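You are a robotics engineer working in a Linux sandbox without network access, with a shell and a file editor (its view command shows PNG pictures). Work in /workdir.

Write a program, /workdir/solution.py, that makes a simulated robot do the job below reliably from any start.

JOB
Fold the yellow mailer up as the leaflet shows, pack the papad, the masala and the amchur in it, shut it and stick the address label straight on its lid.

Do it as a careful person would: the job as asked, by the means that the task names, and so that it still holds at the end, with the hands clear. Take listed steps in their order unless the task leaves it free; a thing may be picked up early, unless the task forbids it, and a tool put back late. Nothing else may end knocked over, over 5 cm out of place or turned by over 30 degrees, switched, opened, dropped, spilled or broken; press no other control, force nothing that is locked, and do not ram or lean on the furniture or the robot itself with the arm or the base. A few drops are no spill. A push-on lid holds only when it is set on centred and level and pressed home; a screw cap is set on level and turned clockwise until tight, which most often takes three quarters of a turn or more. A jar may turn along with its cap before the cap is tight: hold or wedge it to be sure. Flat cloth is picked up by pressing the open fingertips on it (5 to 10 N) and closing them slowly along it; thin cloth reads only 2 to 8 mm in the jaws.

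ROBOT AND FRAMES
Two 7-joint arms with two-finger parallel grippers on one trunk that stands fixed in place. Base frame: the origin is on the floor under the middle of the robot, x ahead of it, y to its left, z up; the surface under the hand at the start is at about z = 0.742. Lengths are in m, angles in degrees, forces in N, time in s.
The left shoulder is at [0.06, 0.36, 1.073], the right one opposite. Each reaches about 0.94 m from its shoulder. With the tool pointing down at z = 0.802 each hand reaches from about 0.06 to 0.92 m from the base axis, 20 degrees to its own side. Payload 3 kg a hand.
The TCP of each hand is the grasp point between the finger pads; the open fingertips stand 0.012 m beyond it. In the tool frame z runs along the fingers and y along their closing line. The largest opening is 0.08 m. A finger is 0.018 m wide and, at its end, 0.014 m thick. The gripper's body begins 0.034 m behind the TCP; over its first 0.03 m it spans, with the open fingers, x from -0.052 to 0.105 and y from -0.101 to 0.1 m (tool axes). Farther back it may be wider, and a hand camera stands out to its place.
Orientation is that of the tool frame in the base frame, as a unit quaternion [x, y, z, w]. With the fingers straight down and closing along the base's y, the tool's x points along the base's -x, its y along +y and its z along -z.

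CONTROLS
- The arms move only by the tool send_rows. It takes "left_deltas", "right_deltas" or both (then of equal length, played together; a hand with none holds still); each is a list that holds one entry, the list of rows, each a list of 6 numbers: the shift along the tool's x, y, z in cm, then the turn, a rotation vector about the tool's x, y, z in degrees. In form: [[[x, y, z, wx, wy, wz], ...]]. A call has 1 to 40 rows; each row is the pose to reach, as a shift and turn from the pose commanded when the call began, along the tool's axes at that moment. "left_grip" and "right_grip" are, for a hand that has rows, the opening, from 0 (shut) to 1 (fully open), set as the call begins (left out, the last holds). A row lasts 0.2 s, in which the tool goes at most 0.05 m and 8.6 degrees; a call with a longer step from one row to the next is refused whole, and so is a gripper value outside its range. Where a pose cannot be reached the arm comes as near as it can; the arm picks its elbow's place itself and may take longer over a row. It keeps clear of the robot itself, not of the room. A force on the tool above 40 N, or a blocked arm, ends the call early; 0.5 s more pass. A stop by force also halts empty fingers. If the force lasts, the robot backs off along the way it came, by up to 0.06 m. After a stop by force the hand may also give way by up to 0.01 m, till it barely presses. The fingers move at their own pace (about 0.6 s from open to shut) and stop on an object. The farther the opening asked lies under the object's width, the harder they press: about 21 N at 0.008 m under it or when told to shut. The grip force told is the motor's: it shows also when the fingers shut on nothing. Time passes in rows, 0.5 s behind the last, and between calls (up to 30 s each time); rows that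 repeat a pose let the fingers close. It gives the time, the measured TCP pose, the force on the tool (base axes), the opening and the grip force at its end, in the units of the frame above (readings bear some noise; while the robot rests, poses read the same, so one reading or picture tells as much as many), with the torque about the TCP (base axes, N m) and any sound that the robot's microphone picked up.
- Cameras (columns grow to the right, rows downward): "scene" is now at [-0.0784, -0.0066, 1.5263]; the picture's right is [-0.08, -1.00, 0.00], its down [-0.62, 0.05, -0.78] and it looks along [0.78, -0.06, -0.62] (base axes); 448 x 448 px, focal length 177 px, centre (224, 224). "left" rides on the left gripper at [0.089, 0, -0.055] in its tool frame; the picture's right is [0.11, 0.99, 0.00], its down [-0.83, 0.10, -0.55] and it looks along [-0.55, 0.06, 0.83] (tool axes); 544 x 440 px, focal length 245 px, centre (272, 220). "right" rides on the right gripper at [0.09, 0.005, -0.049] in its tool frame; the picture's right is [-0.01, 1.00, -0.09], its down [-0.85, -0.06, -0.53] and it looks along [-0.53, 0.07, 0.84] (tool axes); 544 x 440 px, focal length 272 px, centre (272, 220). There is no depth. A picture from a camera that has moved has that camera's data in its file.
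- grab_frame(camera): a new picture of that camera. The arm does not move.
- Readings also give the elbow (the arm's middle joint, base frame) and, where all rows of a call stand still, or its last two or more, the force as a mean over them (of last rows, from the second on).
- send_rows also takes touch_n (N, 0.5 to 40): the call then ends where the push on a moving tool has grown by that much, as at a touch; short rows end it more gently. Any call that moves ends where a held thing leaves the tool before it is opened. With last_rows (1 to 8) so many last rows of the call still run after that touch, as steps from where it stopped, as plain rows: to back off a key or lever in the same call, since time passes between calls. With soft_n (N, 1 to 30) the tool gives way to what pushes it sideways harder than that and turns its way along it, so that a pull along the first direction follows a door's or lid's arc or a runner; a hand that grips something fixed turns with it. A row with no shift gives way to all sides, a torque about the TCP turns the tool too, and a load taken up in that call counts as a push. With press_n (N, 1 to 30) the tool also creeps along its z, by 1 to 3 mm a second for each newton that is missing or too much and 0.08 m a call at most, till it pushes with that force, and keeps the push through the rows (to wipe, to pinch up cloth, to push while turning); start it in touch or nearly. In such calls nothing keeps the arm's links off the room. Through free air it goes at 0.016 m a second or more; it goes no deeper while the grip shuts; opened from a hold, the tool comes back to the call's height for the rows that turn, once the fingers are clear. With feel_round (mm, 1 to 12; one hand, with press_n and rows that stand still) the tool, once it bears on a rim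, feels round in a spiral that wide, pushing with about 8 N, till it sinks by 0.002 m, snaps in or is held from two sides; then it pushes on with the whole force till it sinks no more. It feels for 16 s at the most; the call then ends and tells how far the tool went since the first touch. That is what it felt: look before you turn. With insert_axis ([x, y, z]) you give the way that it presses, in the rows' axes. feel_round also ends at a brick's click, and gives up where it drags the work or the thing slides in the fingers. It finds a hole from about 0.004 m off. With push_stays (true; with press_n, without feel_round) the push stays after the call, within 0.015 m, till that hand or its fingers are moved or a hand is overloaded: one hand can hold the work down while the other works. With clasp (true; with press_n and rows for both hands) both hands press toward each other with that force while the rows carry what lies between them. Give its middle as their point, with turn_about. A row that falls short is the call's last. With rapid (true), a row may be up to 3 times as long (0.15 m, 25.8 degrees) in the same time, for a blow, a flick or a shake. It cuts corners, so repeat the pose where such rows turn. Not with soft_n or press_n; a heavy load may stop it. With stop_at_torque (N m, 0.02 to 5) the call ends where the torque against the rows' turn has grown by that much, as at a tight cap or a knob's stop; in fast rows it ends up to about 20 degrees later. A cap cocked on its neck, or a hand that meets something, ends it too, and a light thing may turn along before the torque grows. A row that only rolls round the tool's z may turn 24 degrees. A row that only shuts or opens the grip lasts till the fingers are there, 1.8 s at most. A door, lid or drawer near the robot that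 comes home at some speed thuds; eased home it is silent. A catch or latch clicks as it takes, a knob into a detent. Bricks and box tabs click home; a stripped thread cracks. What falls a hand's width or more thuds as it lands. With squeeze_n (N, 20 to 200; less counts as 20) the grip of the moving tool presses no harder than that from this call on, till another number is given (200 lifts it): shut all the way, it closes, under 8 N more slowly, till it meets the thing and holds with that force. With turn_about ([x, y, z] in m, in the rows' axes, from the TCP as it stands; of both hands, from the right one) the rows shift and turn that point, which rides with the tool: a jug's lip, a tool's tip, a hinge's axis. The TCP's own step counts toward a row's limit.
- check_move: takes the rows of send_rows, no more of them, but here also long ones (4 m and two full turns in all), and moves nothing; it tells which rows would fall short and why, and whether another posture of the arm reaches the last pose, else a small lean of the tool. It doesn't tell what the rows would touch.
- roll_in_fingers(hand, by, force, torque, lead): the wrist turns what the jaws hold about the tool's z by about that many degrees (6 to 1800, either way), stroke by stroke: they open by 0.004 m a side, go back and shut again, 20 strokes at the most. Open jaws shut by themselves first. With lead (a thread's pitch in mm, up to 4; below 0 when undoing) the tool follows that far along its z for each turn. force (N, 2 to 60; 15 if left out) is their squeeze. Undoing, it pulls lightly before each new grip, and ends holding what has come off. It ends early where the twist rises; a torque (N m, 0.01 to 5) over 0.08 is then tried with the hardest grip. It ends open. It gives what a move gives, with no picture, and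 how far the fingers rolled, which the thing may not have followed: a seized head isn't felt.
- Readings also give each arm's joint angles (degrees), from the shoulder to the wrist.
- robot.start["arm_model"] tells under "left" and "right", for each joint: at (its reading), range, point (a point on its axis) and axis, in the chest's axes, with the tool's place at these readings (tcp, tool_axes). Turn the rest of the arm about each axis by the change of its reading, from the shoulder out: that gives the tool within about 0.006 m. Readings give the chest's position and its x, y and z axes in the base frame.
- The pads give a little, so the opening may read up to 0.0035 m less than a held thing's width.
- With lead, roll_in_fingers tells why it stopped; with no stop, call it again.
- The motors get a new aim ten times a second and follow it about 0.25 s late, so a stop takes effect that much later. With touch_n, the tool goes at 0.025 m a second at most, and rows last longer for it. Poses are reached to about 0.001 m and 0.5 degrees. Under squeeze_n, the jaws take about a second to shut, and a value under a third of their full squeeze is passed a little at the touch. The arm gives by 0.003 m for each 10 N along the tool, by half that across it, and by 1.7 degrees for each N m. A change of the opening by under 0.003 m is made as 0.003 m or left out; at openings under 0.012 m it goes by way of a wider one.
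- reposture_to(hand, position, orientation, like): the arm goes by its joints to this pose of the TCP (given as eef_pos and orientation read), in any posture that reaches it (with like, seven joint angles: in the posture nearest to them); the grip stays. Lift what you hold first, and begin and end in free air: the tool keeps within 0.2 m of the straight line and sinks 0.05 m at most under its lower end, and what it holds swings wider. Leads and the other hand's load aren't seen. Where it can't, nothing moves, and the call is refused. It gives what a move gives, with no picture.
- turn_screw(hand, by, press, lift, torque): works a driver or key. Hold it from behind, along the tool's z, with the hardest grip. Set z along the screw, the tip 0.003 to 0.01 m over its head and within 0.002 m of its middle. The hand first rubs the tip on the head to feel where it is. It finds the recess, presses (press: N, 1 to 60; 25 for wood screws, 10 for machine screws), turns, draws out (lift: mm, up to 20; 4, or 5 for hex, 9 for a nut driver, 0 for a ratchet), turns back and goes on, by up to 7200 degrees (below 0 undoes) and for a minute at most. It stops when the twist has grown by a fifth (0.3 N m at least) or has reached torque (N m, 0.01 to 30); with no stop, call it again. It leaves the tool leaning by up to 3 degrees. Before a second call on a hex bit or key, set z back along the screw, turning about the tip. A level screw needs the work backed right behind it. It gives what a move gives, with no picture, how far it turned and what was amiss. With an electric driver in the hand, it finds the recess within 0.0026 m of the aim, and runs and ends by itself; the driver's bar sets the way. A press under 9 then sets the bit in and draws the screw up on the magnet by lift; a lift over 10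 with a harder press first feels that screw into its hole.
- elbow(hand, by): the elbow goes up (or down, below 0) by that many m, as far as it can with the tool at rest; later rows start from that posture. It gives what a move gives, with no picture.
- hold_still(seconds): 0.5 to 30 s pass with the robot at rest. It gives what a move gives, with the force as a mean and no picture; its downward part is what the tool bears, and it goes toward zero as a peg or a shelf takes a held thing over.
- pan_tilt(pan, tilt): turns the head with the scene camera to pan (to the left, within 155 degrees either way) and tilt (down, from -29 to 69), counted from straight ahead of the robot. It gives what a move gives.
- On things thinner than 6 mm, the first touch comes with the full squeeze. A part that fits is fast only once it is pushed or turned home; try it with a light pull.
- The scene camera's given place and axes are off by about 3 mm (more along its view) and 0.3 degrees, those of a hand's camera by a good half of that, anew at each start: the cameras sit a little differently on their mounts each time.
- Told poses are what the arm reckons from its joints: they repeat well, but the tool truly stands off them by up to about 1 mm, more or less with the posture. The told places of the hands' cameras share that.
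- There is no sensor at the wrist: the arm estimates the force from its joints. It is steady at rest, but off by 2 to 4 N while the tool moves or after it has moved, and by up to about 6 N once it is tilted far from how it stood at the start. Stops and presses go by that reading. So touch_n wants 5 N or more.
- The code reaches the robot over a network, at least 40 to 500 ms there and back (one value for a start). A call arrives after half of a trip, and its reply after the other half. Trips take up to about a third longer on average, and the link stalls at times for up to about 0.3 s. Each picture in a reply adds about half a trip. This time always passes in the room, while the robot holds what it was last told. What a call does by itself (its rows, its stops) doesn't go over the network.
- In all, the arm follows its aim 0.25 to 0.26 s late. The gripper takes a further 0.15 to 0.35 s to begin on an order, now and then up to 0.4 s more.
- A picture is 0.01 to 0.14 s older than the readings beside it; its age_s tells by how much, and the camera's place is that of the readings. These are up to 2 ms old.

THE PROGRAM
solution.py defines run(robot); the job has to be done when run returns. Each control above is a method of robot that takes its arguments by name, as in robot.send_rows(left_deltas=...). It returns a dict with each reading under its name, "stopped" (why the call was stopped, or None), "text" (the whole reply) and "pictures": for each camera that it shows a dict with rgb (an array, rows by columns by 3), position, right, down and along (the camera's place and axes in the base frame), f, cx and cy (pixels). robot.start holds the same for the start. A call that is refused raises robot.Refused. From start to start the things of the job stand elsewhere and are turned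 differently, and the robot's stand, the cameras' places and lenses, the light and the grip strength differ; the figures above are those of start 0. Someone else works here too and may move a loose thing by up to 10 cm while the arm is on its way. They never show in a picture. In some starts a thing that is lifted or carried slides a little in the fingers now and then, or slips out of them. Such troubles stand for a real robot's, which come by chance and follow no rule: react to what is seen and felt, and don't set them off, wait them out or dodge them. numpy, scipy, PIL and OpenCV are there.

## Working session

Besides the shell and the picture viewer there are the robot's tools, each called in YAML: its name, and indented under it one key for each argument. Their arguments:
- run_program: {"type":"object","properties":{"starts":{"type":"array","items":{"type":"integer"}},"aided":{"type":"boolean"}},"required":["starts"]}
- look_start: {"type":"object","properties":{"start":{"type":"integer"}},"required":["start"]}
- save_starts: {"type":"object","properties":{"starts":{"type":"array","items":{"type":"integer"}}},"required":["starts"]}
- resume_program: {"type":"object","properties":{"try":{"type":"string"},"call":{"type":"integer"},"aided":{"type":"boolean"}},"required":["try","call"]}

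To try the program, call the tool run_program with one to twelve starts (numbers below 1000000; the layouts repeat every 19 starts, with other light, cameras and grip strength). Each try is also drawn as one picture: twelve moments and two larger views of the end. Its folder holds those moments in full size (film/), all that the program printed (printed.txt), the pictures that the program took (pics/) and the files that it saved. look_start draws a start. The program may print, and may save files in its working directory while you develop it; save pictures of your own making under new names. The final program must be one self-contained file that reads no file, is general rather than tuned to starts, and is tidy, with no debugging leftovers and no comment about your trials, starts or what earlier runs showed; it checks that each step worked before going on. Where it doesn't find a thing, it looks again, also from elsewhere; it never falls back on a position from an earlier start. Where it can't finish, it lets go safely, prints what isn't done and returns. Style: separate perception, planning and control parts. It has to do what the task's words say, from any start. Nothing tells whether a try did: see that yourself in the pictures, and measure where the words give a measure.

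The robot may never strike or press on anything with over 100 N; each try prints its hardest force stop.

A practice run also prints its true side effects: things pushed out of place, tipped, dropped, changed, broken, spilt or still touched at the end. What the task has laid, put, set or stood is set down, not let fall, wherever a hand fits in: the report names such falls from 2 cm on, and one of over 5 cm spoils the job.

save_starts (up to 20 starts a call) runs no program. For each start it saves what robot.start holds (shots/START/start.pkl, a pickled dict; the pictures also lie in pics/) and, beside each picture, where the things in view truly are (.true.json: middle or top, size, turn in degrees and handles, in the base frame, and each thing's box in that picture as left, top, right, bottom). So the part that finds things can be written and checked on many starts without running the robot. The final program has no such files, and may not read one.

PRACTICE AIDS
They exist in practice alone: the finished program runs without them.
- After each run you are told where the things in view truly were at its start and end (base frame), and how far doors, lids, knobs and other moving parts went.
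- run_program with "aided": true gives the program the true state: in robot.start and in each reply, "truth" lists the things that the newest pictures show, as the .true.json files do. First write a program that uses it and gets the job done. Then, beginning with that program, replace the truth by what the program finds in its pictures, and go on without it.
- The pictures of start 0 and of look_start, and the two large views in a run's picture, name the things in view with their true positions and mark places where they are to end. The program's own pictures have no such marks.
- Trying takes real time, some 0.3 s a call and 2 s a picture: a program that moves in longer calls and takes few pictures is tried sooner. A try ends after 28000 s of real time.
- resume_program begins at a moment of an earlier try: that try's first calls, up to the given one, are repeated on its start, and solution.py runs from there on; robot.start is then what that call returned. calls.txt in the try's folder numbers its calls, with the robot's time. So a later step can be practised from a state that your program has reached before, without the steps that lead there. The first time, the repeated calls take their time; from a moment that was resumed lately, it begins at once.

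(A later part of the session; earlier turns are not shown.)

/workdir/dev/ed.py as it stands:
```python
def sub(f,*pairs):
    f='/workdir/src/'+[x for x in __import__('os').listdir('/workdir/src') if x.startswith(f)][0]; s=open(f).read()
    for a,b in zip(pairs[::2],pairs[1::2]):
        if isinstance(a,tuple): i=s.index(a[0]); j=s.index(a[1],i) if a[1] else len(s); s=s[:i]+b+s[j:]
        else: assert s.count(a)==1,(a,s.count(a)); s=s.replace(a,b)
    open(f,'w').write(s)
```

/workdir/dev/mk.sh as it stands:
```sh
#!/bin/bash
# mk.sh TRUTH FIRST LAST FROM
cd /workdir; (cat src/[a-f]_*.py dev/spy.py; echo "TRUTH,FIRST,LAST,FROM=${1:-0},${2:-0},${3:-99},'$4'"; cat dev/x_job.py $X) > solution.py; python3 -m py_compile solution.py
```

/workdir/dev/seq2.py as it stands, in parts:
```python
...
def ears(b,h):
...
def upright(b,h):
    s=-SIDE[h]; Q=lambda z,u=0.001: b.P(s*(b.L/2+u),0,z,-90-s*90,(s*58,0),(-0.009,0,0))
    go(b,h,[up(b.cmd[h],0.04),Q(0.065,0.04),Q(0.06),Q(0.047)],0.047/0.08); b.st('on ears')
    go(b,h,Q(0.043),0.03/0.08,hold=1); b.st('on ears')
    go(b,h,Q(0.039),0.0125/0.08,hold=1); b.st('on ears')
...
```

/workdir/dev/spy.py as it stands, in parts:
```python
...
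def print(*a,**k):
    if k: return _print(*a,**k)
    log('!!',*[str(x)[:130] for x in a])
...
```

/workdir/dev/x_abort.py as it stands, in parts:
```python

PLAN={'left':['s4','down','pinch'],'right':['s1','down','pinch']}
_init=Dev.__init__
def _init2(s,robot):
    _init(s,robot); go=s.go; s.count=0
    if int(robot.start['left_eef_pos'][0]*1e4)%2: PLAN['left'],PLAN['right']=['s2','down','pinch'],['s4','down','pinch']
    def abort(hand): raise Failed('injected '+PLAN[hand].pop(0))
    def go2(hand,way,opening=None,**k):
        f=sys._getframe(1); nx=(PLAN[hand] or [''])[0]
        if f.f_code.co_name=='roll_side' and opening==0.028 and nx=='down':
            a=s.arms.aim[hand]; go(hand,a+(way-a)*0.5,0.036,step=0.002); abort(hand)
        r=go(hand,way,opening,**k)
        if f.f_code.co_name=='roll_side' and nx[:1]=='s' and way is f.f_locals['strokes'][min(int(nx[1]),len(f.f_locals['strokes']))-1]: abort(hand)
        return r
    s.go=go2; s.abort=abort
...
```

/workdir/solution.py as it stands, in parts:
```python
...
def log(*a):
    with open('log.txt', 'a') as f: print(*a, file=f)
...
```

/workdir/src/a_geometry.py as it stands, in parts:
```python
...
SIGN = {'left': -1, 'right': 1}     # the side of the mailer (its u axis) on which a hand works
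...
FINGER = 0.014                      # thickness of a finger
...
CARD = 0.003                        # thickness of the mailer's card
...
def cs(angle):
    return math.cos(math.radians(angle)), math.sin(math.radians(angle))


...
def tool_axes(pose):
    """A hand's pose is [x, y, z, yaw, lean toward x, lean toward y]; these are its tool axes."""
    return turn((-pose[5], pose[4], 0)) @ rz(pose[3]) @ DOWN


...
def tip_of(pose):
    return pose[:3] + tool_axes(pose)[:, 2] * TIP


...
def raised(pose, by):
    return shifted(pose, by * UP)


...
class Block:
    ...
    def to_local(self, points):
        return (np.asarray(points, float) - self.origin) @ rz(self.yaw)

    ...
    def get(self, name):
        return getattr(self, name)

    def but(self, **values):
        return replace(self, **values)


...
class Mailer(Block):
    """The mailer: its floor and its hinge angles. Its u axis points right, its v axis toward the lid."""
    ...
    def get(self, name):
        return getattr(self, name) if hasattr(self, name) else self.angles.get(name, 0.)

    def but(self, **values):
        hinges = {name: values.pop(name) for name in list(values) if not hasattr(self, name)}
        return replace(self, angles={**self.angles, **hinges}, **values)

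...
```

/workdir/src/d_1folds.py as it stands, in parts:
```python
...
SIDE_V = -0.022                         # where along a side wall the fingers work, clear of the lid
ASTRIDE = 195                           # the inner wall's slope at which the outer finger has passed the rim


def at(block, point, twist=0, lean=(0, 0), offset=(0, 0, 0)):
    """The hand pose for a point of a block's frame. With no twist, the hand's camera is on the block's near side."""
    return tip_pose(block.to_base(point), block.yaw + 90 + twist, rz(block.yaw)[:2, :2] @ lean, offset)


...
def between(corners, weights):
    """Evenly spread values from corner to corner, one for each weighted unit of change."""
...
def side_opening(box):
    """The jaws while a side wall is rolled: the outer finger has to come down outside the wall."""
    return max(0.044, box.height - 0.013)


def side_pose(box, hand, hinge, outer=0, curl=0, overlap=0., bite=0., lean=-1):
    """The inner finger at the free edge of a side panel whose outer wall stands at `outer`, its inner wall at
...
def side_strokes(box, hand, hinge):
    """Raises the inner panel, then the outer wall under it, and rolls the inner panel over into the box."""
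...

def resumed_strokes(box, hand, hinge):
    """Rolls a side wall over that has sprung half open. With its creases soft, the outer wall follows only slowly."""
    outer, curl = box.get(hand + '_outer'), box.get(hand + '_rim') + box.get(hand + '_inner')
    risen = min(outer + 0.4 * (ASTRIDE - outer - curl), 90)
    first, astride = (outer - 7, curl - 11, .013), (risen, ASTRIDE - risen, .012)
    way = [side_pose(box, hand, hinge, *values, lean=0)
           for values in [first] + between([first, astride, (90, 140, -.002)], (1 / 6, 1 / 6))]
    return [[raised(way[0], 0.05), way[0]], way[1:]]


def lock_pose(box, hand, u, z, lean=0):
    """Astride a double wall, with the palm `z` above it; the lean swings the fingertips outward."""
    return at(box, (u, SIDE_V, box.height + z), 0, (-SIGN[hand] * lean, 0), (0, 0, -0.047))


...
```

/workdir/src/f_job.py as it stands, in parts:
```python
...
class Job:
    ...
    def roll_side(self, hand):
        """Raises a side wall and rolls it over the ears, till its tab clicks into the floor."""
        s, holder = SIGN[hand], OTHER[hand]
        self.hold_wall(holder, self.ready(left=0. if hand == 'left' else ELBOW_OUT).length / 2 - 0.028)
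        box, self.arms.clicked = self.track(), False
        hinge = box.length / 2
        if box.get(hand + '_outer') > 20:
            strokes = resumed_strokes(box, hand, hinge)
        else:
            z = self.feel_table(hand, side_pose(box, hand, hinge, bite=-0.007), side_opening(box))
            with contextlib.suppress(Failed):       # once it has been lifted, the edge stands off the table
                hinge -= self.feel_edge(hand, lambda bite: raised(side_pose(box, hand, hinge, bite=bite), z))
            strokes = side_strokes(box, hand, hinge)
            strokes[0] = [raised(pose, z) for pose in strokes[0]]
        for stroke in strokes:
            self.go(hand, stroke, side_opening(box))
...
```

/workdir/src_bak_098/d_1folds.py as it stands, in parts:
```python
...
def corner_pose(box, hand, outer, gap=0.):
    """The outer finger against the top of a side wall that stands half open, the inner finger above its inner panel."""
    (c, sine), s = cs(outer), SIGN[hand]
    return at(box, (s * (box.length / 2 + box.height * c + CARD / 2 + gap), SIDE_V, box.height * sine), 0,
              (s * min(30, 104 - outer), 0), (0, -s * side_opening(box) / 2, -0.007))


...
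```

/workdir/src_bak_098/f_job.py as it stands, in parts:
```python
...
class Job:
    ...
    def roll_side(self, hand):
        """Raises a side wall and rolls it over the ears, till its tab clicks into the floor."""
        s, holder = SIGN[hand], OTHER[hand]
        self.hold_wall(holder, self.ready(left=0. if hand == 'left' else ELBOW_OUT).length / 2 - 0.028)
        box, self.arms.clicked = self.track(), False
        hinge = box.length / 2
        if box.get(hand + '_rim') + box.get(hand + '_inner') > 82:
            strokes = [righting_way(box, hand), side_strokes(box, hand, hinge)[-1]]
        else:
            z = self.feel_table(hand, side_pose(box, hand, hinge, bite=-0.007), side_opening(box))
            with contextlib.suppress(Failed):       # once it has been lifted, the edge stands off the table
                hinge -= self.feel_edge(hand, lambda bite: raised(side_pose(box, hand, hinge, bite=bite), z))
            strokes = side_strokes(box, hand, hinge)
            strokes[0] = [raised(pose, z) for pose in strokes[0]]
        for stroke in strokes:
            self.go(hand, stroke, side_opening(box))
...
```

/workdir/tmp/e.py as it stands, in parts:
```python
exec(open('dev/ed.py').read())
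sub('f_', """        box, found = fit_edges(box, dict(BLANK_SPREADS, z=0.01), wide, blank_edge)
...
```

run_program:
  starts: [148,167,152,154,147,131]
  aided: true

```text
start 148: the program ran to its end; ended at 833 s after 442 calls; force stops 3, the hardest at 48 N; side effects: none; picture: runs/103_start148/film.png
truly, at the start (base frame, m): yellow mailer middle [0.492, -0.24, 0.749], turned 34.0 degrees; papad middle [0.432, 0.181, 0.757], turned 159.0 degrees; yellow mailer inside top [0.489, -0.236, 0.751], turned 34.0 degrees; masala middle [0.62, 0.139, 0.757], turned -125.0 degrees; amchur middle [0.61, 0.037, 0.758], turned -157.0 degrees; address label middle [0.507, -0.499, 0.823], turned -143.0 degrees; yellow mailer left front ear middle [0.443, -0.369, 0.749], turned to -0.0 degrees (shut 90.0, open 0.0); label feeder middle [0.535, -0.535, 0.785], turned -143.0 degrees; yellow mailer left outer wall middle [0.393, -0.307, 0.749], turned to -0.0 degrees (shut 90.0, open 0.0); yellow mailer left wall top middle [0.369, -0.324, 0.749], turned to -0.0 degrees (shut 90.0, open 0.0); yellow mailer front wall middle [0.537, -0.306, 0.749], turned to 0.0 degrees (shut 90.0, open 0.0); yellow mailer left inner wall middle [0.345, -0.34, 0.749], turned to 0.0 degrees (shut 90.0, open 0.0); yellow mailer left back ear middle [0.354, -0.239, 0.749], turned to 0.0 degrees (shut 90.0, open 0.0); yellow mailer back wall middle [0.446, -0.174, 0.749], turned to -0.0 degrees (shut 90.0, open 0.0); yellow mailer right front ear middle [0.629, -0.241, 0.749], turned to -0.0 degrees (shut 90.0, open 0.0); yellow mailer right outer wall middle [0.59, -0.172, 0.749], turned to -0.0 degrees (shut 90.0, open 0.0)
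truly, at the end (base frame, m): yellow mailer middle [0.508, -0.004, 0.749], turned -83.0 degrees; papad middle [0.747, 0.144, 0.757], turned 122.0 degrees; yellow mailer inside top [0.512, -0.004, 0.751], turned -83.0 degrees; masala middle [0.781, 0.029, 0.757], turned -58.0 degrees; amchur middle [0.825, 0.159, 0.758], turned 122.0 degrees; address label middle [0.507, -0.499, 0.823], turned -143.0 degrees; yellow mailer left lid wing middle [0.563, 0.104, 0.853], turned to -1.3 degrees (shut 90.0, open 0.0); yellow mailer right lid wing middle [0.587, -0.095, 0.853], turned to 0.0 degrees (shut 90.0, open 0.0); yellow mailer tuck flap middle [0.583, 0.005, 0.928], turned to 0.0 degrees (shut 90.0, open 0.0); yellow mailer left inner wall middle [0.495, 0.098, 0.807], turned to 76.1 degrees (shut 90.0, open 0.0); yellow mailer left wall top middle [0.492, 0.121, 0.794], turned to 29.0 degrees (shut 90.0, open 0.0); yellow mailer right front ear middle [0.485, -0.1, 0.777], turned to 82.1 degrees (shut 90.0, open 0.0); yellow mailer left front ear middle [0.462, 0.084, 0.777], turned to 81.7 degrees (shut 90.0, open 0.0); yellow mailer lid middle [0.575, 0.004, 0.853], turned to 2.1 degrees (shut 90.0, open 0.0); yellow mailer left outer wall middle [0.494, 0.104, 0.77], turned to 51.7 degrees (shut 90.0, open 0.0); yellow mailer left back ear middle [0.531, 0.092, 0.777], turned to 82.2 degrees (shut 90.0, open 0.0)
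truly, parts that move: yellow mailer left front ear turns from 90 (shut) to 0 (open) degrees: -0 at the start, -11.1 to 139.2 on the way, 81.7 at the end; yellow mailer left outer wall turns from 90 (shut) to 0 (open) degrees: -0 at the start, -0 to 92.4 on the way, 51.7 at the end; yellow mailer left wall top turns from 90 (shut) to 0 (open) degrees: -0 at the start, -0.1 to 57.4 on the way, 29 at the end; yellow mailer front wall turns from 90 (shut) to 0 (open) degrees: 0 at the start, 0 to 139.9 on the way, 82.3 at the end; yellow mailer left inner wall turns from 90 (shut) to 0 (open) degrees: 0 at the start, 0 to 132.8 on the way, 76.1 at the end; yellow mailer left back ear turns from 90 (shut) to 0 (open) degrees: 0 at the start, -6.8 to 138.5 on the way, 82.2 at the end; yellow mailer back wall turns from 90 (shut) to 0 (open) degrees: -0 at the start, -0 to 81.7 on the way, 81.7 at the end; yellow mailer right front ear turns from 90 (shut) to 0 (open) degrees: -0 at the start, -11.1 to 139 on the way, 82.1 at the end

start 167: the program ran to its end; ended at 844 s after 444 calls; force stops 3, the hardest at 56 N; side effects: none; picture: runs/103_start167/film.png
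truly, at the start (base frame, m): yellow mailer middle [0.492, -0.24, 0.749], turned 34.0 degrees; papad middle [0.432, 0.181, 0.757], turned 159.0 degrees; yellow mailer inside top [0.489, -0.236, 0.751], turned 34.0 degrees; masala middle [0.62, 0.139, 0.757], turned -125.0 degrees; amchur middle [0.61, 0.037, 0.758], turned -157.0 degrees; address label middle [0.507, -0.499, 0.823], turned -143.0 degrees; yellow mailer right lid wing middle [0.485, -0.052, 0.749], turned to 0.0 degrees (shut 90.0, open 0.0); label feeder middle [0.535, -0.535, 0.785], turned -143.0 degrees; yellow mailer left front ear middle [0.443, -0.369, 0.749], turned to -0.0 degrees (shut 90.0, open 0.0); yellow mailer tuck flap middle [0.36, -0.047, 0.749], turned to -0.0 degrees (shut 90.0, open 0.0); yellow mailer front wall middle [0.537, -0.306, 0.749], turned to 0.0 degrees (shut 90.0, open 0.0); yellow mailer right back ear middle [0.54, -0.111, 0.749], turned to 0.0 degrees (shut 90.0, open 0.0); yellow mailer left outer wall middle [0.393, -0.307, 0.749], turned to -0.0 degrees (shut 90.0, open 0.0); yellow mailer lid middle [0.402, -0.109, 0.749], turned to -0.0 degrees (shut 90.0, open 0.0); yellow mailer left wall top middle [0.369, -0.324, 0.749], turned to -0.0 degrees (shut 90.0, open 0.0); yellow mailer left inner wall middle [0.345, -0.34, 0.749], turned to 0.0 degrees (shut 90.0, open 0.0)
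truly, at the end (base frame, m): yellow mailer middle [0.492, -0.054, 0.749], turned -77.0 degrees; papad middle [0.716, 0.164, 0.757], turned 77.0 degrees; yellow mailer inside top [0.497, -0.053, 0.751], turned -77.0 degrees; masala middle [0.774, 0.077, 0.757], turned 32.0 degrees; amchur middle [0.501, 0.231, 0.758], turned 77.0 degrees; address label middle [0.507, -0.499, 0.823], turned -143.0 degrees; yellow mailer left lid wing middle [0.536, 0.059, 0.853], turned to -0.9 degrees (shut 90.0, open 0.0); yellow mailer right lid wing middle [0.581, -0.137, 0.853], turned to 0.0 degrees (shut 90.0, open 0.0); yellow mailer tuck flap middle [0.567, -0.037, 0.928], turned to 0.0 degrees (shut 90.0, open 0.0); yellow mailer left inner wall middle [0.469, 0.047, 0.808], turned to 75.3 degrees (shut 90.0, open 0.0); yellow mailer left wall top middle [0.464, 0.069, 0.794], turned to 28.0 degrees (shut 90.0, open 0.0); yellow mailer right front ear middle [0.479, -0.152, 0.777], turned to 82.7 degrees (shut 90.0, open 0.0); yellow mailer left front ear middle [0.438, 0.029, 0.777], turned to 81.9 degrees (shut 90.0, open 0.0); yellow mailer lid middle [0.558, -0.039, 0.853], turned to 1.6 degrees (shut 90.0, open 0.0); yellow mailer left outer wall middle [0.468, 0.053, 0.77], turned to 51.3 degrees (shut 90.0, open 0.0); yellow mailer left back ear middle [0.506, 0.044, 0.777], turned to 81.7 degrees (shut 90.0, open 0.0)
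truly, parts that move: yellow mailer right lid wing turns from 90 (shut) to 0 (open) degrees: 0 at the start, 0 to 0 on the way, 0 at the end; yellow mailer left front ear turns from 90 (shut) to 0 (open) degrees: -0 at the start, -10.6 to 138.5 on the way, 81.9 at the end; yellow mailer tuck flap turns from 90 (shut) to 0 (open) degrees: -0 at the start, -0 to -0 on the way, 0 at the end; yellow mailer front wall turns from 90 (shut) to 0 (open) degrees: 0 at the start, 0 to 139.7 on the way, 81.8 at the end; yellow mailer right back ear turns from 90 (shut) to 0 (open) degrees: 0 at the start, -6.8 to 138.1 on the way, 81.2 at the end; yellow mailer left outer wall turns from 90 (shut) to 0 (open) degrees: -0 at the start, -0 to 92.5 on the way, 51.3 at the end; yellow mailer lid turns from 90 (shut) to 0 (open) degrees: -0 at the start, -0 to 13.8 on the way, 1.6 at the end; yellow mailer left wall top turns from 90 (shut) to 0 (open) degrees: -0 at the start, -0.1 to 57.4 on the way, 28 at the end

start 152: the program ran to its end; ended at 935 s after 459 calls; force stops 4, the hardest at 51 N; side effects: none; picture: runs/103_start152/film.png
truly, at the start (base frame, m): yellow mailer middle [0.52, -0.26, 0.744], turned -100.0 degrees; papad middle [0.598, 0.066, 0.751], turned 90.0 degrees; yellow mailer inside top [0.524, -0.261, 0.745], turned -100.0 degrees; masala middle [0.573, 0.168, 0.752], turned -62.0 degrees; amchur middle [0.802, -0.16, 0.753], turned -111.0 degrees; address label middle [0.692, -0.547, 0.818], turned -119.0 degrees; yellow mailer right outer wall middle [0.497, -0.384, 0.744], turned to -0.0 degrees (shut 90.0, open 0.0); yellow mailer right front ear middle [0.418, -0.358, 0.744], turned to -0.0 degrees (shut 90.0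, open 0.0); yellow mailer right wall top middle [0.491, -0.418, 0.744], turned to -0.0 degrees (shut 90.0, open 0.0); yellow mailer right back ear middle [0.58, -0.387, 0.744], turned to 0.0 degrees (shut 90.0, open 0.0); yellow mailer front wall middle [0.438, -0.245, 0.744], turned to -0.0 degrees (shut 90.0, open 0.0); yellow mailer right inner wall middle [0.485, -0.452, 0.744], turned to -0.0 degrees (shut 90.0, open 0.0); yellow mailer back wall middle [0.603, -0.275, 0.744], turned to -0.0 degrees (shut 90.0, open 0.0); yellow mailer right lid wing middle [0.665, -0.395, 0.744], turned to 0.0 degrees (shut 90.0, open 0.0); yellow mailer lid middle [0.684, -0.29, 0.744], turned to -0.0 degrees (shut 90.0, open 0.0); yellow mailer left outer wall middle [0.543, -0.136, 0.744], turned to -0.0 degrees (shut 90.0, open 0.0)
truly, at the end (base frame, m): yellow mailer middle [0.609, -0.106, 0.744], turned -66.0 degrees; papad middle [0.702, 0.163, 0.751], turned 172.0 degrees; yellow mailer inside top [0.613, -0.104, 0.745], turned -66.0 degrees; masala middle [0.818, 0.132, 0.752], turned -53.0 degrees; amchur middle [0.837, -0.358, 0.753], turned 172.0 degrees; address label middle [0.692, -0.547, 0.818], turned -119.0 degrees; yellow mailer right lid wing middle [0.714, -0.175, 0.857], turned to 0.0 degrees (shut 90.0, open 0.0); yellow mailer left lid wing middle [0.628, 0.019, 0.857], turned to 0.1 degrees (shut 90.0, open 0.0); yellow mailer tuck flap middle [0.68, -0.074, 0.935], turned to -0.0 degrees (shut 90.0, open 0.0); yellow mailer left inner wall middle [0.565, -0.008, 0.813], turned to 76.1 degrees (shut 90.0, open 0.0); yellow mailer left wall top middle [0.554, 0.017, 0.796], turned to 27.4 degrees (shut 90.0, open 0.0); yellow mailer right front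 ear middle [0.617, -0.205, 0.776], turned to 82.8 degrees (shut 90.0, open 0.0); yellow mailer lid middle [0.671, -0.078, 0.857], turned to 1.4 degrees (shut 90.0, open 0.0); yellow mailer left front ear middle [0.54, -0.033, 0.776], turned to 81.7 degrees (shut 90.0, open 0.0); yellow mailer left outer wall middle [0.562, -0.001, 0.769], turned to 51.4 degrees (shut 90.0, open 0.0); yellow mailer right back ear middle [0.679, -0.178, 0.777], turned to 80.0 degrees (shut 90.0, open 0.0)
truly, parts that move: yellow mailer right outer wall turns from 90 (shut) to 0 (open) degrees: -0 at the start, -1.3 to 0.6 on the way, 0.4 at the end; yellow mailer right front ear turns from 90 (shut) to 0 (open) degrees: -0 at the start, -12.3 to 140.2 on the way, 82.8 at the end; yellow mailer right wall top turns from 90 (shut) to 0 (open) degrees: -0 at the start, -0.2 to 0.3 on the way, 0 at the end; yellow mailer right back ear turns from 90 (shut) to 0 (open) degrees: 0 at the start, -6.9 to 136.4 on the way, 80 at the end; yellow mailer front wall turns from 90 (shut) to 0 (open) degrees: -0 at the start, -0 to 140.9 on the way, 84 at the end; yellow mailer right inner wall turns from 90 (shut) to 0 (open) degrees: -0 at the start, -0 to 0.6 on the way, 0.2 at the end; yellow mailer back wall turns from 90 (shut) to 0 (open) degrees: -0 at the start, -0 to 82 on the way, 81.6 at the end; yellow mailer right lid wing turns from 90 (shut) to 0 (open) degrees: 0 at the start, 0 to 0 on the way, 0 at the end

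start 154: the program ran to its end; ended at 785 s after 400 calls; force stops 3, the hardest at 48 N; side effects: none; picture: runs/103_start154/film.png
truly, at the start (base frame, m): yellow mailer middle [0.556, -0.086, 0.736], turned -105.0 degrees; papad middle [0.75, 0.143, 0.743], turned 168.0 degrees; yellow mailer inside top [0.56, -0.087, 0.737], turned -105.0 degrees; masala middle [0.517, 0.314, 0.745], turned 95.0 degrees; amchur middle [0.418, 0.195, 0.744], turned 73.0 degrees; address label middle [0.656, -0.448, 0.81], turned -117.0 degrees; yellow mailer right back ear middle [0.6, -0.215, 0.736], turned to 0.0 degrees (shut 90.0, open 0.0); yellow mailer right lid wing middle [0.677, -0.225, 0.736], turned to 0.0 degrees (shut 90.0, open 0.0); yellow mailer right outer wall middle [0.524, -0.204, 0.736], turned to -0.0 degrees (shut 90.0, open 0.0); yellow mailer right wall top middle [0.516, -0.233, 0.736], turned to -0.0 degrees (shut 90.0, open 0.0); yellow mailer back wall middle [0.631, -0.106, 0.736], turned to -0.0 degrees (shut 90.0, open 0.0); yellow mailer left inner wall middle [0.603, 0.089, 0.736], turned to 0.0 degrees (shut 90.0, open 0.0); yellow mailer right inner wall middle [0.509, -0.261, 0.736], turned to 0.0 degrees (shut 90.0, open 0.0); yellow mailer lid middle [0.704, -0.126, 0.736], turned to -0.0 degrees (shut 90.0, open 0.0); yellow mailer left wall top middle [0.596, 0.061, 0.736], turned to -0.0 degrees (shut 90.0, open 0.0); yellow mailer left front ear middle [0.512, 0.044, 0.736], turned to -0.0 degrees (shut 90.0, open 0.0)
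truly, at the end (base frame, m): yellow mailer middle [0.552, -0.044, 0.736], turned -75.0 degrees; papad middle [0.76, 0.186, 0.743], turned 143.0 degrees; yellow mailer inside top [0.555, -0.043, 0.737], turned -75.0 degrees; masala middle [0.517, 0.314, 0.745], turned 95.0 degrees; amchur middle [0.423, 0.31, 0.744], turned 97.0 degrees; address label middle [0.656, -0.448, 0.81], turned -117.0 degrees; yellow mailer left lid wing middle [0.587, 0.073, 0.838], turned to 3.8 degrees (shut 90.0, open 0.0); yellow mailer right lid wing middle [0.643, -0.125, 0.837], turned to 0.0 degrees (shut 90.0, open 0.0); yellow mailer tuck flap middle [0.627, -0.023, 0.908], turned to -0.0 degrees (shut 90.0, open 0.0); yellow mailer left inner wall middle [0.524, 0.057, 0.794], turned to 77.4 degrees (shut 90.0, open 0.0); yellow mailer left wall top middle [0.517, 0.08, 0.782], turned to 29.0 degrees (shut 90.0, open 0.0); yellow mailer right front ear middle [0.545, -0.144, 0.764], turned to 81.4 degrees (shut 90.0, open 0.0); yellow mailer left front ear middle [0.494, 0.039, 0.764], turned to 81.2 degrees (shut 90.0, open 0.0); yellow mailer left outer wall middle [0.522, 0.064, 0.757], turned to 52.5 degrees (shut 90.0, open 0.0); yellow mailer lid middle [0.616, -0.026, 0.837], turned to -1.0 degrees (shut 90.0, open 0.0); yellow mailer right back ear middle [0.609, -0.127, 0.764], turned to 80.0 degrees (shut 90.0, open 0.0)
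truly, parts that move: yellow mailer right back ear turns from 90 (shut) to 0 (open) degrees: 0 at the start, -6.7 to 136.4 on the way, 80 at the end; yellow mailer right lid wing turns from 90 (shut) to 0 (open) degrees: 0 at the start, 0 to 0 on the way, 0 at the end; yellow mailer right outer wall turns from 90 (shut) to 0 (open) degrees: -0 at the start, -1.1 to 0.5 on the way, 0.3 at the end; yellow mailer right wall top turns from 90 (shut) to 0 (open) degrees: -0 at the start, -0.2 to 0.2 on the way, -0.2 at the end; yellow mailer back wall turns from 90 (shut) to 0 (open) degrees: -0 at the start, -0 to 81.6 on the way, 81.5 at the end; yellow mailer left inner wall turns from 90 (shut) to 0 (open) degrees: 0 at the start, 0 to 135.5 on the way, 77.4 at the end; yellow mailer right inner wall turns from 90 (shut) to 0 (open) degrees: 0 at the start, 0 to 0.6 on the way, 0.2 at the end; yellow mailer lid turns from 90 (shut) to 0 (open) degrees: -0 at the start, -1.1 to 12.5 on the way, -1 at the end

start 147: the program ran to its end; ended at 766 s after 370 calls; force stops 4, the hardest at 47 N; side effects: none; picture: runs/103_start147/film.png
truly, at the start (base frame, m): yellow mailer middle [0.519, 0.13, 0.75], turned -119.0 degrees; papad middle [0.534, 0.441, 0.757], turned -22.0 degrees; yellow mailer inside top [0.523, 0.128, 0.752], turned -119.0 degrees; masala middle [0.685, 0.381, 0.759], turned 148.0 degrees; amchur middle [0.445, 0.396, 0.758], turned -7.0 degrees; address label middle [0.748, -0.248, 0.824], turned -48.0 degrees; label feeder middle [0.782, -0.218, 0.786], turned -48.0 degrees; yellow mailer right lid wing middle [0.614, -0.039, 0.75], turned to 0.0 degrees (shut 90.0, open 0.0); yellow mailer tuck flap middle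 [0.731, 0.012, 0.75], turned to -0.0 degrees (shut 90.0, open 0.0); yellow mailer lid middle [0.663, 0.05, 0.75], turned to -0.0 degrees (shut 90.0, open 0.0); yellow mailer right back ear middle [0.536, -0.006, 0.75], turned to 0.0 degrees (shut 90.0, open 0.0); yellow mailer back wall middle [0.592, 0.089, 0.75], turned to -0.0 degrees (shut 90.0, open 0.0); yellow mailer left front ear middle [0.501, 0.266, 0.75], turned to -0.0 degrees (shut 90.0, open 0.0); yellow mailer right wall top middle [0.444, -0.005, 0.75], turned to -0.0 degrees (shut 90.0, open 0.0); yellow mailer right outer wall middle [0.46, 0.025, 0.75], turned to -0.0 degrees (shut 90.0, open 0.0); yellow mailer left inner wall middle [0.61, 0.293, 0.75], turned to -0.0 degrees (shut 90.0, open 0.0)
truly, at the end (base frame, m): yellow mailer middle [0.523, -0.033, 0.75], turned -79.0 degrees; papad middle [0.534, 0.441, 0.757], turned -22.0 degrees; yellow mailer inside top [0.528, -0.032, 0.752], turned -79.0 degrees; masala middle [0.685, 0.381, 0.759], turned 148.0 degrees; amchur middle [0.445, 0.396, 0.758], turned -7.0 degrees; address label middle [0.748, -0.248, 0.824], turned -48.0 degrees; yellow mailer left lid wing middle [0.569, 0.08, 0.862], turned to -1.4 degrees (shut 90.0, open 0.0); yellow mailer right lid wing middle [0.609, -0.119, 0.862], turned to 0.0 degrees (shut 90.0, open 0.0); yellow mailer left inner wall middle [0.501, 0.08, 0.827], turned to 70.8 degrees (shut 90.0, open 0.0); yellow mailer tuck flap middle [0.596, -0.018, 0.939], turned to -0.0 degrees (shut 90.0, open 0.0); yellow mailer left wall top middle [0.498, 0.095, 0.8], turned to 2.7 degrees (shut 90.0, open 0.0); yellow mailer right front ear middle [0.508, -0.127, 0.781], turned to 83.1 degrees (shut 90.0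, open 0.0); yellow mailer lid middle [0.589, -0.019, 0.861], turned to 2.9 degrees (shut 90.0, open 0.0); yellow mailer left front ear middle [0.473, 0.049, 0.781], turned to 81.3 degrees (shut 90.0, open 0.0); yellow mailer left outer wall middle [0.502, 0.075, 0.774], turned to 51.5 degrees (shut 90.0, open 0.0); yellow mailer left back ear middle [0.539, 0.063, 0.782], turned to 80.5 degrees (shut 90.0, open 0.0)
truly, parts that move: yellow mailer right lid wing turns from 90 (shut) to 0 (open) degrees: 0 at the start, 0 to 0 on the way, 0 at the end; yellow mailer tuck flap turns from 90 (shut) to 0 (open) degrees: -0 at the start, -0 to -0 on the way, -0 at the end; yellow mailer lid turns from 90 (shut) to 0 (open) degrees: -0 at the start, -0 to 13 on the way, 2.9 at the end; yellow mailer right back ear turns from 90 (shut) to 0 (open) degrees: 0 at the start, -6.7 to 137.2 on the way, 80.8 at the end; yellow mailer back wall turns from 90 (shut) to 0 (open) degrees: -0 at the start, -0 to 81.7 on the way, 81.6 at the end; yellow mailer left front ear turns from 90 (shut) to 0 (open) degrees: -0 at the start, -12.6 to 137.4 on the way, 81.3 at the end; yellow mailer right wall top turns from 90 (shut) to 0 (open) degrees: -0 at the start, -0.2 to 0.4 on the way, -0.2 at the end; yellow mailer right outer wall turns from 90 (shut) to 0 (open) degrees: -0 at the start, -1.4 to 0.7 on the way, 0.6 at the end

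start 131: the program ran to its end; ended at 813 s after 412 calls; force stops 3, the hardest at 45 N; side effects: none; picture: runs/103_start131/film.png
truly, at the start (base frame, m): yellow mailer middle [0.421, -0.297, 0.748], turned -85.0 degrees; papad middle [0.637, -0.011, 0.756], turned -112.0 degrees; yellow mailer inside top [0.426, -0.297, 0.749], turned -85.0 degrees; masala middle [0.548, -0.099, 0.757], turned 20.0 degrees; amchur middle [0.563, 0.06, 0.757], turned -123.0 degrees; address label middle [0.411, -0.587, 0.822], turned -130.0 degrees; yellow mailer left inner wall middle [0.405, -0.114, 0.748], turned to -0.0 degrees (shut 90.0, open 0.0); yellow mailer right front ear middle [0.349, -0.416, 0.748], turned to -0.0 degrees (shut 90.0, open 0.0); yellow mailer right outer wall middle [0.432, -0.417, 0.748], turned to -0.0 degrees (shut 90.0, open 0.0); yellow mailer right wall top middle [0.435, -0.449, 0.748], turned to -0.0 degrees (shut 90.0, open 0.0); yellow mailer left wall top middle [0.408, -0.145, 0.748], turned to -0.0 degrees (shut 90.0, open 0.0); yellow mailer right inner wall middle [0.437, -0.48, 0.748], turned to -0.0 degrees (shut 90.0, open 0.0); yellow mailer left back ear middle [0.494, -0.178, 0.748], turned to 0.0 degrees (shut 90.0, open 0.0); yellow mailer front wall middle [0.338, -0.305, 0.748], turned to 0.0 degrees (shut 90.0, open 0.0); yellow mailer left outer wall middle [0.411, -0.177, 0.748], turned to -0.0 degrees (shut 90.0, open 0.0); yellow mailer right back ear middle [0.513, -0.402, 0.748], turned to 0.0 degrees (shut 90.0, open 0.0)
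truly, at the end (base frame, m): yellow mailer middle [0.49, -0.029, 0.748], turned -80.0 degrees; papad middle [0.791, -0.008, 0.756], turned -9.0 degrees; yellow mailer inside top [0.495, -0.028, 0.749], turned -80.0 degrees; masala middle [0.799, 0.081, 0.757], turned -58.0 degrees; amchur middle [0.753, -0.121, 0.757], turned -19.0 degrees; address label middle [0.411, -0.587, 0.822], turned -130.0 degrees; yellow mailer left lid wing middle [0.542, 0.083, 0.858], turned to -0.9 degrees (shut 90.0, open 0.0); yellow mailer right lid wing middle [0.577, -0.117, 0.858], turned to 0.0 degrees (shut 90.0, open 0.0); yellow mailer tuck flap middle [0.568, -0.015, 0.936], turned to -0.0 degrees (shut 90.0, open 0.0); yellow mailer left inner wall middle [0.472, 0.073, 0.813], turned to 73.8 degrees (shut 90.0, open 0.0); yellow mailer left wall top middle [0.468, 0.096, 0.797], turned to 25.8 degrees (shut 90.0, open 0.0); yellow mailer lid middle [0.559, -0.017, 0.858], turned to 2.2 degrees (shut 90.0, open 0.0); yellow mailer right front ear middle [0.472, -0.126, 0.778], turned to 80.7 degrees (shut 90.0, open 0.0); yellow mailer left front ear middle [0.44, 0.054, 0.778], turned to 85.0 degrees (shut 90.0, open 0.0); yellow mailer left outer wall middle [0.471, 0.078, 0.771], turned to 52.4 degrees (shut 90.0, open 0.0); yellow mailer left back ear middle [0.509, 0.067, 0.778], turned to 82.9 degrees (shut 90.0, open 0.0)
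truly, parts that move: yellow mailer left inner wall turns from 90 (shut) to 0 (open) degrees: -0 at the start, -0 to 129.6 on the way, 73.8 at the end; yellow mailer right front ear turns from 90 (shut) to 0 (open) degrees: -0 at the start, -11.5 to 137.1 on the way, 80.7 at the end; yellow mailer right outer wall turns from 90 (shut) to 0 (open) degrees: -0 at the start, -0.8 to 0.6 on the way, 0.5 at the end; yellow mailer right wall top turns from 90 (shut) to 0 (open) degrees: -0 at the start, -0.2 to 0.3 on the way, -0.2 at the end; yellow mailer left wall top turns from 90 (shut) to 0 (open) degrees: -0 at the start, -2.3 to 55.5 on the way, 25.8 at the end; yellow mailer right inner wall turns from 90 (shut) to 0 (open) degrees: -0 at the start, -0 to 0.4 on the way, 0.2 at the end; yellow mailer left back ear turns from 90 (shut) to 0 (open) degrees: 0 at the start, -6.8 to 136.4 on the way, 82.9 at the end; yellow mailer front wall turns from 90 (shut) to 0 (open) degrees: 0 at the start, 0 to 140.2 on the way, 83.4 at the end
```

```bash
cd /workdir && cp tmp/solution_098.py solution.py; cat > tmp/ab.sh <<'E'
for d in runs/$1_start*; do echo -n "${d##*start}: "; sed -n '/== 10 /,$p' $d/log.txt | grep "^  side\|^!!\|STOP\|FAILED\|END\|== 11\|click\|Error" | sed "s/the force on the tool passed its limit at/F/; s/While trying to roll the .* wall over: //; s/injected //; s/## .*heard //; s/side \(left\|right\) //; s/STOP \[.*\] in row/STOP/; s/the held thing.*/held/; s/== 11.*/|| RIGHT/; s/^!! stopped.*//; s/^ *//" | cut -c1-60 | tr '\n' ';'; echo; done
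E
bash tmp/ab.sh 103
```

```text
131: !! s4;45 18 26;!! down;48 18 56;[319] STOP 3 (left hand): F 44 ;;49 25 50;!! pinch;!! the left wall does not click home;52 38 62;[375] STOP 17 (left hand): F 45;;53 32 67;[401] STOP 17 (left hand): F 44;;53 32 67;FAILED roll the left wall over;
147: !! s4;46 10 33;!! down;47 32 45;[278] STOP 21 (left hand): F 47;;48 25 50;[305] STOP 2 (left hand): F 41 ;;49 25 50;[332] STOP 21 (left hand): F 40;;49 25 50;[359] STOP 21 (left hand): F 44;;50 25 49;FAILED roll the left wall over;
148: !! s2;20 8 25;!! down;46 32 47;[346] STOP 4 (left hand): F 47 ;;49 18 55;!! pinch;!! the left wall does not click home;50 38 67;[404] STOP 16 (left hand): F 43;;52 32 73;[431] STOP 16 (left hand): F 48;;53 32 73;FAILED roll the left wall over;
152: !! s2;16 8 29;!! down;48 18 56;[364] STOP 21 (left hand): F 42;;48 18 56;[393] STOP 3 (right hand): F 40;;49 18 56;!! pinch;!! the left wall does not click home;52 38 65;[448] STOP 16 (left hand): F 51;;52 32 71;FAILED roll the left wall over;
154: !! s4;47 10 33;!! down;47 32 45;[306] STOP 4 (left hand): F 44 ;;48 32 48;!! pinch;!! the left wall does not click home;52 38 67;[362] STOP 16 (left hand): F 48;;54 32 73;[389] STOP 15 (left hand): F 48;;54 32 74;FAILED roll the left wall over;
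167: !! s2;21 8 23;!! down;43 32 46;[351] STOP 3 (left hand): F 56 ;;47 32 45;!! pinch;!! the left wall does not click home;50 38 65;[407] STOP 16 (left hand): F 44;;52 32 71;[433] STOP 16 (left hand): F 44;;52 32 72;FAILED roll the left wall over;
```

```bash
cd /workdir && cmp solution.py tmp/solution_098.py && echo clean_in_place; c(){ python3 dev/calls.py "$@" | sed 's/go2+[0-9]*//'; }; c 103_148 343 347 l; c 103_148 368 376 l | tail -n +2; c 103_148 403 405 l | tail -n +2; c 103_147 277 279 l; c 103_147 303 306 l | tail -n +2; c 103_152 390 395 lr; c 103_152 447 449 l | tail -n +2; grep STOP runs/103_start152/log.txt | cut -c1-110; ls runs/103_start148/pics | grep left.png | tail -12 | tr '\n' ' '
```

```text
clean_in_place
L/2 92.6 W/2 53.6 H 52.8
344  l:-162.5,-22.4,77.4 F-1,-1,-0 w43.9/0 f=85 lfe=82 li=67 lo=48 lt=6 rbe=80 rfe=82
345  l:-77.9,-19.7,42.5 F-2,-2,31 w43.7/0 lfe=122 li=102 lo=92 lt=15
346  l:-75.9,-17.7,42.8 F-2,-1,7 w34.6/4 lfe=116 li=115 lt=3 STOP
347 press_again+4 l:-76.1,-19.0,40.7 F-1,-1,1 w35.4/3 f=83 lfe=90 li=112 lo=90 lt=10
368  l:-229.2,-40.6,120.0 F-2,-1,0 w80.1/0 b=81 f=82 li=67 lt=6 rbe=80 rfe=82
372  l:-161.8,-22.8,80.6 F-1,-1,0 w43.9/0 lfe=82 lo=51
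373  l:-81.9,-22.1,28.0 F-0,-2,4 w44.2/1 lbe=89 lfe=89 li=125 lo=88 lt=12
374  l:-80.6,-22.5,22.3 F1,-1,3 w28.3/1 li=133 lo=90 lt=16
375  l:-80.6,-22.6,22.1 F1,-1,3 w28.3/1 f=88
376  l:-90.0,-22.2,20.7 F-2,-4,6 w8.8/36 li=122 lt=57
403  l:-139.9,-22.1,70.6 F1,-3,-0 w43.9/0 lfe=82 li=76 lo=50 lt=29 rbe=80 rfe=82
404  l:-82.7,-18.8,47.0 F0,-1,1 w44.2/0 f=84 lfe=87 li=89 lo=77 lt=32 STOP
405 press_again+4 l:-81.9,-19.0,48.3 F-0,-1,0 w43.9/0 li=86
L/2 90.5 W/2 53.3 H 60.7
277  l:-165.8,-22.1,91.5 F0,1,1 w48.1/0 f=87 lfe=83 li=71 lo=48 lt=3 rbe=81 rfe=83
278  l:-74.5,-20.3,51.8 F-2,0,-1 w48.1/0 lfe=89 li=108 lo=88 lt=8 STOP
279 press_again+4 l:-74.7,-20.5,53.4 F-0,-0,1 w48.1/0 f=85 lo=83
303  l:-166.3,-21.9,91.7 F-0,2,0 w48.1/0 f=86 lfe=82 li=71 lo=48 lt=3 rbe=81 rfe=83
304  l:-73.0,-20.3,48.2 F-4,-8,38 w47.5/0 lfe=122 li=106 lo=92 lt=10
305  l:-71.6,-19.0,48.4 F-1,0,1 w44.0/0 lfe=100 li=110 lo=90 lt=7 STOP
306 press_again+4 l:-71.5,-19.4,48.0 F0,-1,1 w44.0/0 f=83 lfe=89 lo=88
L/2 94.5 W/2 52.8 H 63.1
391  l:-171.9,-22.6,96.8 F-2,2,2 w49.8/0 r:100.6,-35.9,55.9 F-2,-2,18 w80.2/0 f=87 lfe=84 li=70 lo=48 lt=6 rbe=80 rfe=83
392  l:-74.6,-21.5,50.0 F-5,-2,34 w49.4/0 r:100.9,-36.5,55.9 F-1,-2,17 w80.2/0 lbe=132 lfe=125 li=100 lo=92 lt=15
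393  l:-72.8,-20.0,51.3 F-2,2,2 w39.5/30 r:101.0,-35.7,56.3 F-1,-1,4 w80.2/0 M2,1 t0 lbe=122 lfe=120 li=117 lt=-2 STOP
394 withdraw+6 l:-71.8,-21.3,119.3 F-1,0,-1 w26.6/0 r:101.0,-36.1,55.9 F-2,-2,2 w80.2/0 M2,7 t0 f=84 lfe=82 li=70 lo=51 lt=5
395 withdraw+6 l:-69.0,-21.2,239.6 F-1,-0,-0 w26.6/0 r:100.6,-35.9,175.9 F-3,-1,2 w80.2/0 M2,7 t0 l=2
447  l:-144.4,-22.5,87.1 F-0,2,1 w50.2/0 lbe=81 lfe=83 li=76 lo=50 lt=27 rbe=80 rfe=83
448  l:-81.5,-19.6,56.3 F-1,0,1 w50.2/0 M2,1 t0 f=86 lbe=102 lfe=88 li=90 lo=79 STOP
449 press_again+4 l:-82.0,-19.7,57.8 F-1,1,-1 w50.2/0 M2,1 t0 lbe=87 li=88
[24] STOP ['go2+4', 'survey+23'] in row 14 (right hand): the force on the tool changed by as much as
[125] STOP ['go2+4', 'pry+5'] in row 2 (left hand): the force on the tool passed its limit at 40 
[364] STOP ['go2+4', 'roll_side+15'] in row 21 (left hand): the force on the tool passed its limit at 42
[393] STOP ['go2+4', 'roll_side+16'] in row 3 (right hand): the force on the tool passed its limit at 40
[448] STOP ['go2+4', 'roll_side+15'] in row 16 (left hand): the force on the tool passed its limit at 51
366_left.png 375_left.png 389_left.png 393_left.png 403_left.png 418_left.png 424_left.png 434_left.png 447_left.png 451_left.png 461_left.png 474_left.png 
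```

```bash
cd /workdir && python3 - <<'E'
exec(open('dev/ed.py').read())
sub('d_1',('def resumed_strokes','def lock_pose'),'''def corner_pose(box, hand, outer):
    """The outer finger against the top of a side wall that stands half open, the inner finger on its inner panel."""
    (c, sine), s = cs(outer), SIGN[hand]
    return at(box, (s * (box.length / 2 + box.height * c + CARD / 2), SIDE_V, box.height * sine), 0,
              (s * min(30, 104 - outer), 0), (0, -s * side_opening(box) / 2, -0.007))


def righting_way(box, hand):
    """Takes up a side wall that has sprung half open: bends its inner panel over, then pushes the outer wall upright.

    Once creased, the outer wall does not rise by itself, and the inner panel would jam on the ears.
    """
    rest, curl = box.get(hand + '_outer'), box.get(hand + '_rim') + box.get(hand + '_inner')
    risen = min(rest + 0.4 * (BENT_OVER - rest - curl), 83)
    first = rest - 7, curl - 11
    way = [side_pose(box, hand, box.length / 2, *angles, 0.013, lean=np.interp(sum(angles), (90, 150), (0, 25)))
           for angles in [first] + between([first, (risen, BENT_OVER - risen)], (1 / 6, 1 / 6))]
    return [raised(way[0], 0.05)] + way + [corner_pose(box, hand, outer) for outer in np.linspace(risen, 88, 7)]


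''','''ASTRIDE = 195                           # the inner wall's slope at which the outer finger has passed the rim
''','''BENT_OVER = 165                         # the slope of an inner panel that lies nearly level above the ears
''')
sub('f_','strokes = resumed_strokes(box, hand, hinge)','strokes = [righting_way(box, hand), side_strokes(box, hand, hinge)[-1]]')
s=open('dev/x_abort.py').read()
s=s.replace("PLAN={'left':['s4','down','pinch'],'right':['s1','down','pinch']}","PLAN={'left':['down','pinch'],'right':['s1','down','pinch']}").replace("=['s2','down','pinch'],['s4','down','pinch']","=['s2','down','pinch'],['s4','down']")
open('dev/x_abort.py','w').write(s)
E
cat src/[a-z]_*.py > tmp/new.py; python3 - <<'E'
exec(open('/workdir/tmp/new.py').read())
for H in (.053,.065):
  for o,r,i in ((46,32,47),(52,32,73),(21,6,14),(50,40,90)):
    b=Mailer(.5,0,.75,-75,.185,.107,H).but(left_outer=o,left_rim=r,left_inner=i); w=side_opening(b)
    P=righting_way(b,'left')+side_strokes(b,'left',.0925)[-1]
    T=[[b.to_local(tip_of(p)+tool_axes(p)[:,1]*y)*1000 for y in (w/2+FINGER,w/2,-w/2)] for p in P]
    print(H,(o,r+i),'lowest',round(min(t[2] for x in T for t in x)),[(round(-x[2][0]-92.5),round(x[2][2])) for x in T][1::3])
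E
X=dev/x_abort.py dev/mk.sh 0 0 12
```

```text
0.053 (46, 79) lowest 28 [(47, 76), (31, 75), (15, 70), (3, 63), (-19, 64), (-32, 64), (-34, 41)]
0.053 (52, 105) lowest 28 [(23, 67), (11, 61), (-10, 59), (-23, 66), (-41, 58), (-32, 28)]
0.053 (21, 20) lowest 22 [(119, 22), (109, 43), (93, 61), (75, 74), (54, 81), (37, 82), (19, 79), (4, 71), (-8, 65), (-28, 66), (-38, 60), (-34, 34)]
0.053 (50, 130) lowest 24 [(15, 53), (-7, 57), (-25, 67), (-34, 41)]
0.065 (46, 79) lowest 31 [(53, 95), (32, 93), (13, 87), (-3, 78), (-21, 79), (-37, 79), (-44, 46)]
0.065 (52, 105) lowest 31 [(22, 83), (7, 75), (-10, 73), (-27, 82), (-48, 73), (-40, 31)]
0.065 (21, 20) lowest 30 [(142, 30), (129, 55), (110, 77), (87, 92), (63, 101), (40, 102), (18, 98), (-1, 89), (-16, 79), (-33, 81), (-44, 75), (-43, 38)]
0.065 (50, 130) lowest 31 [(12, 65), (-6, 71), (-28, 82), (-44, 46)]
```

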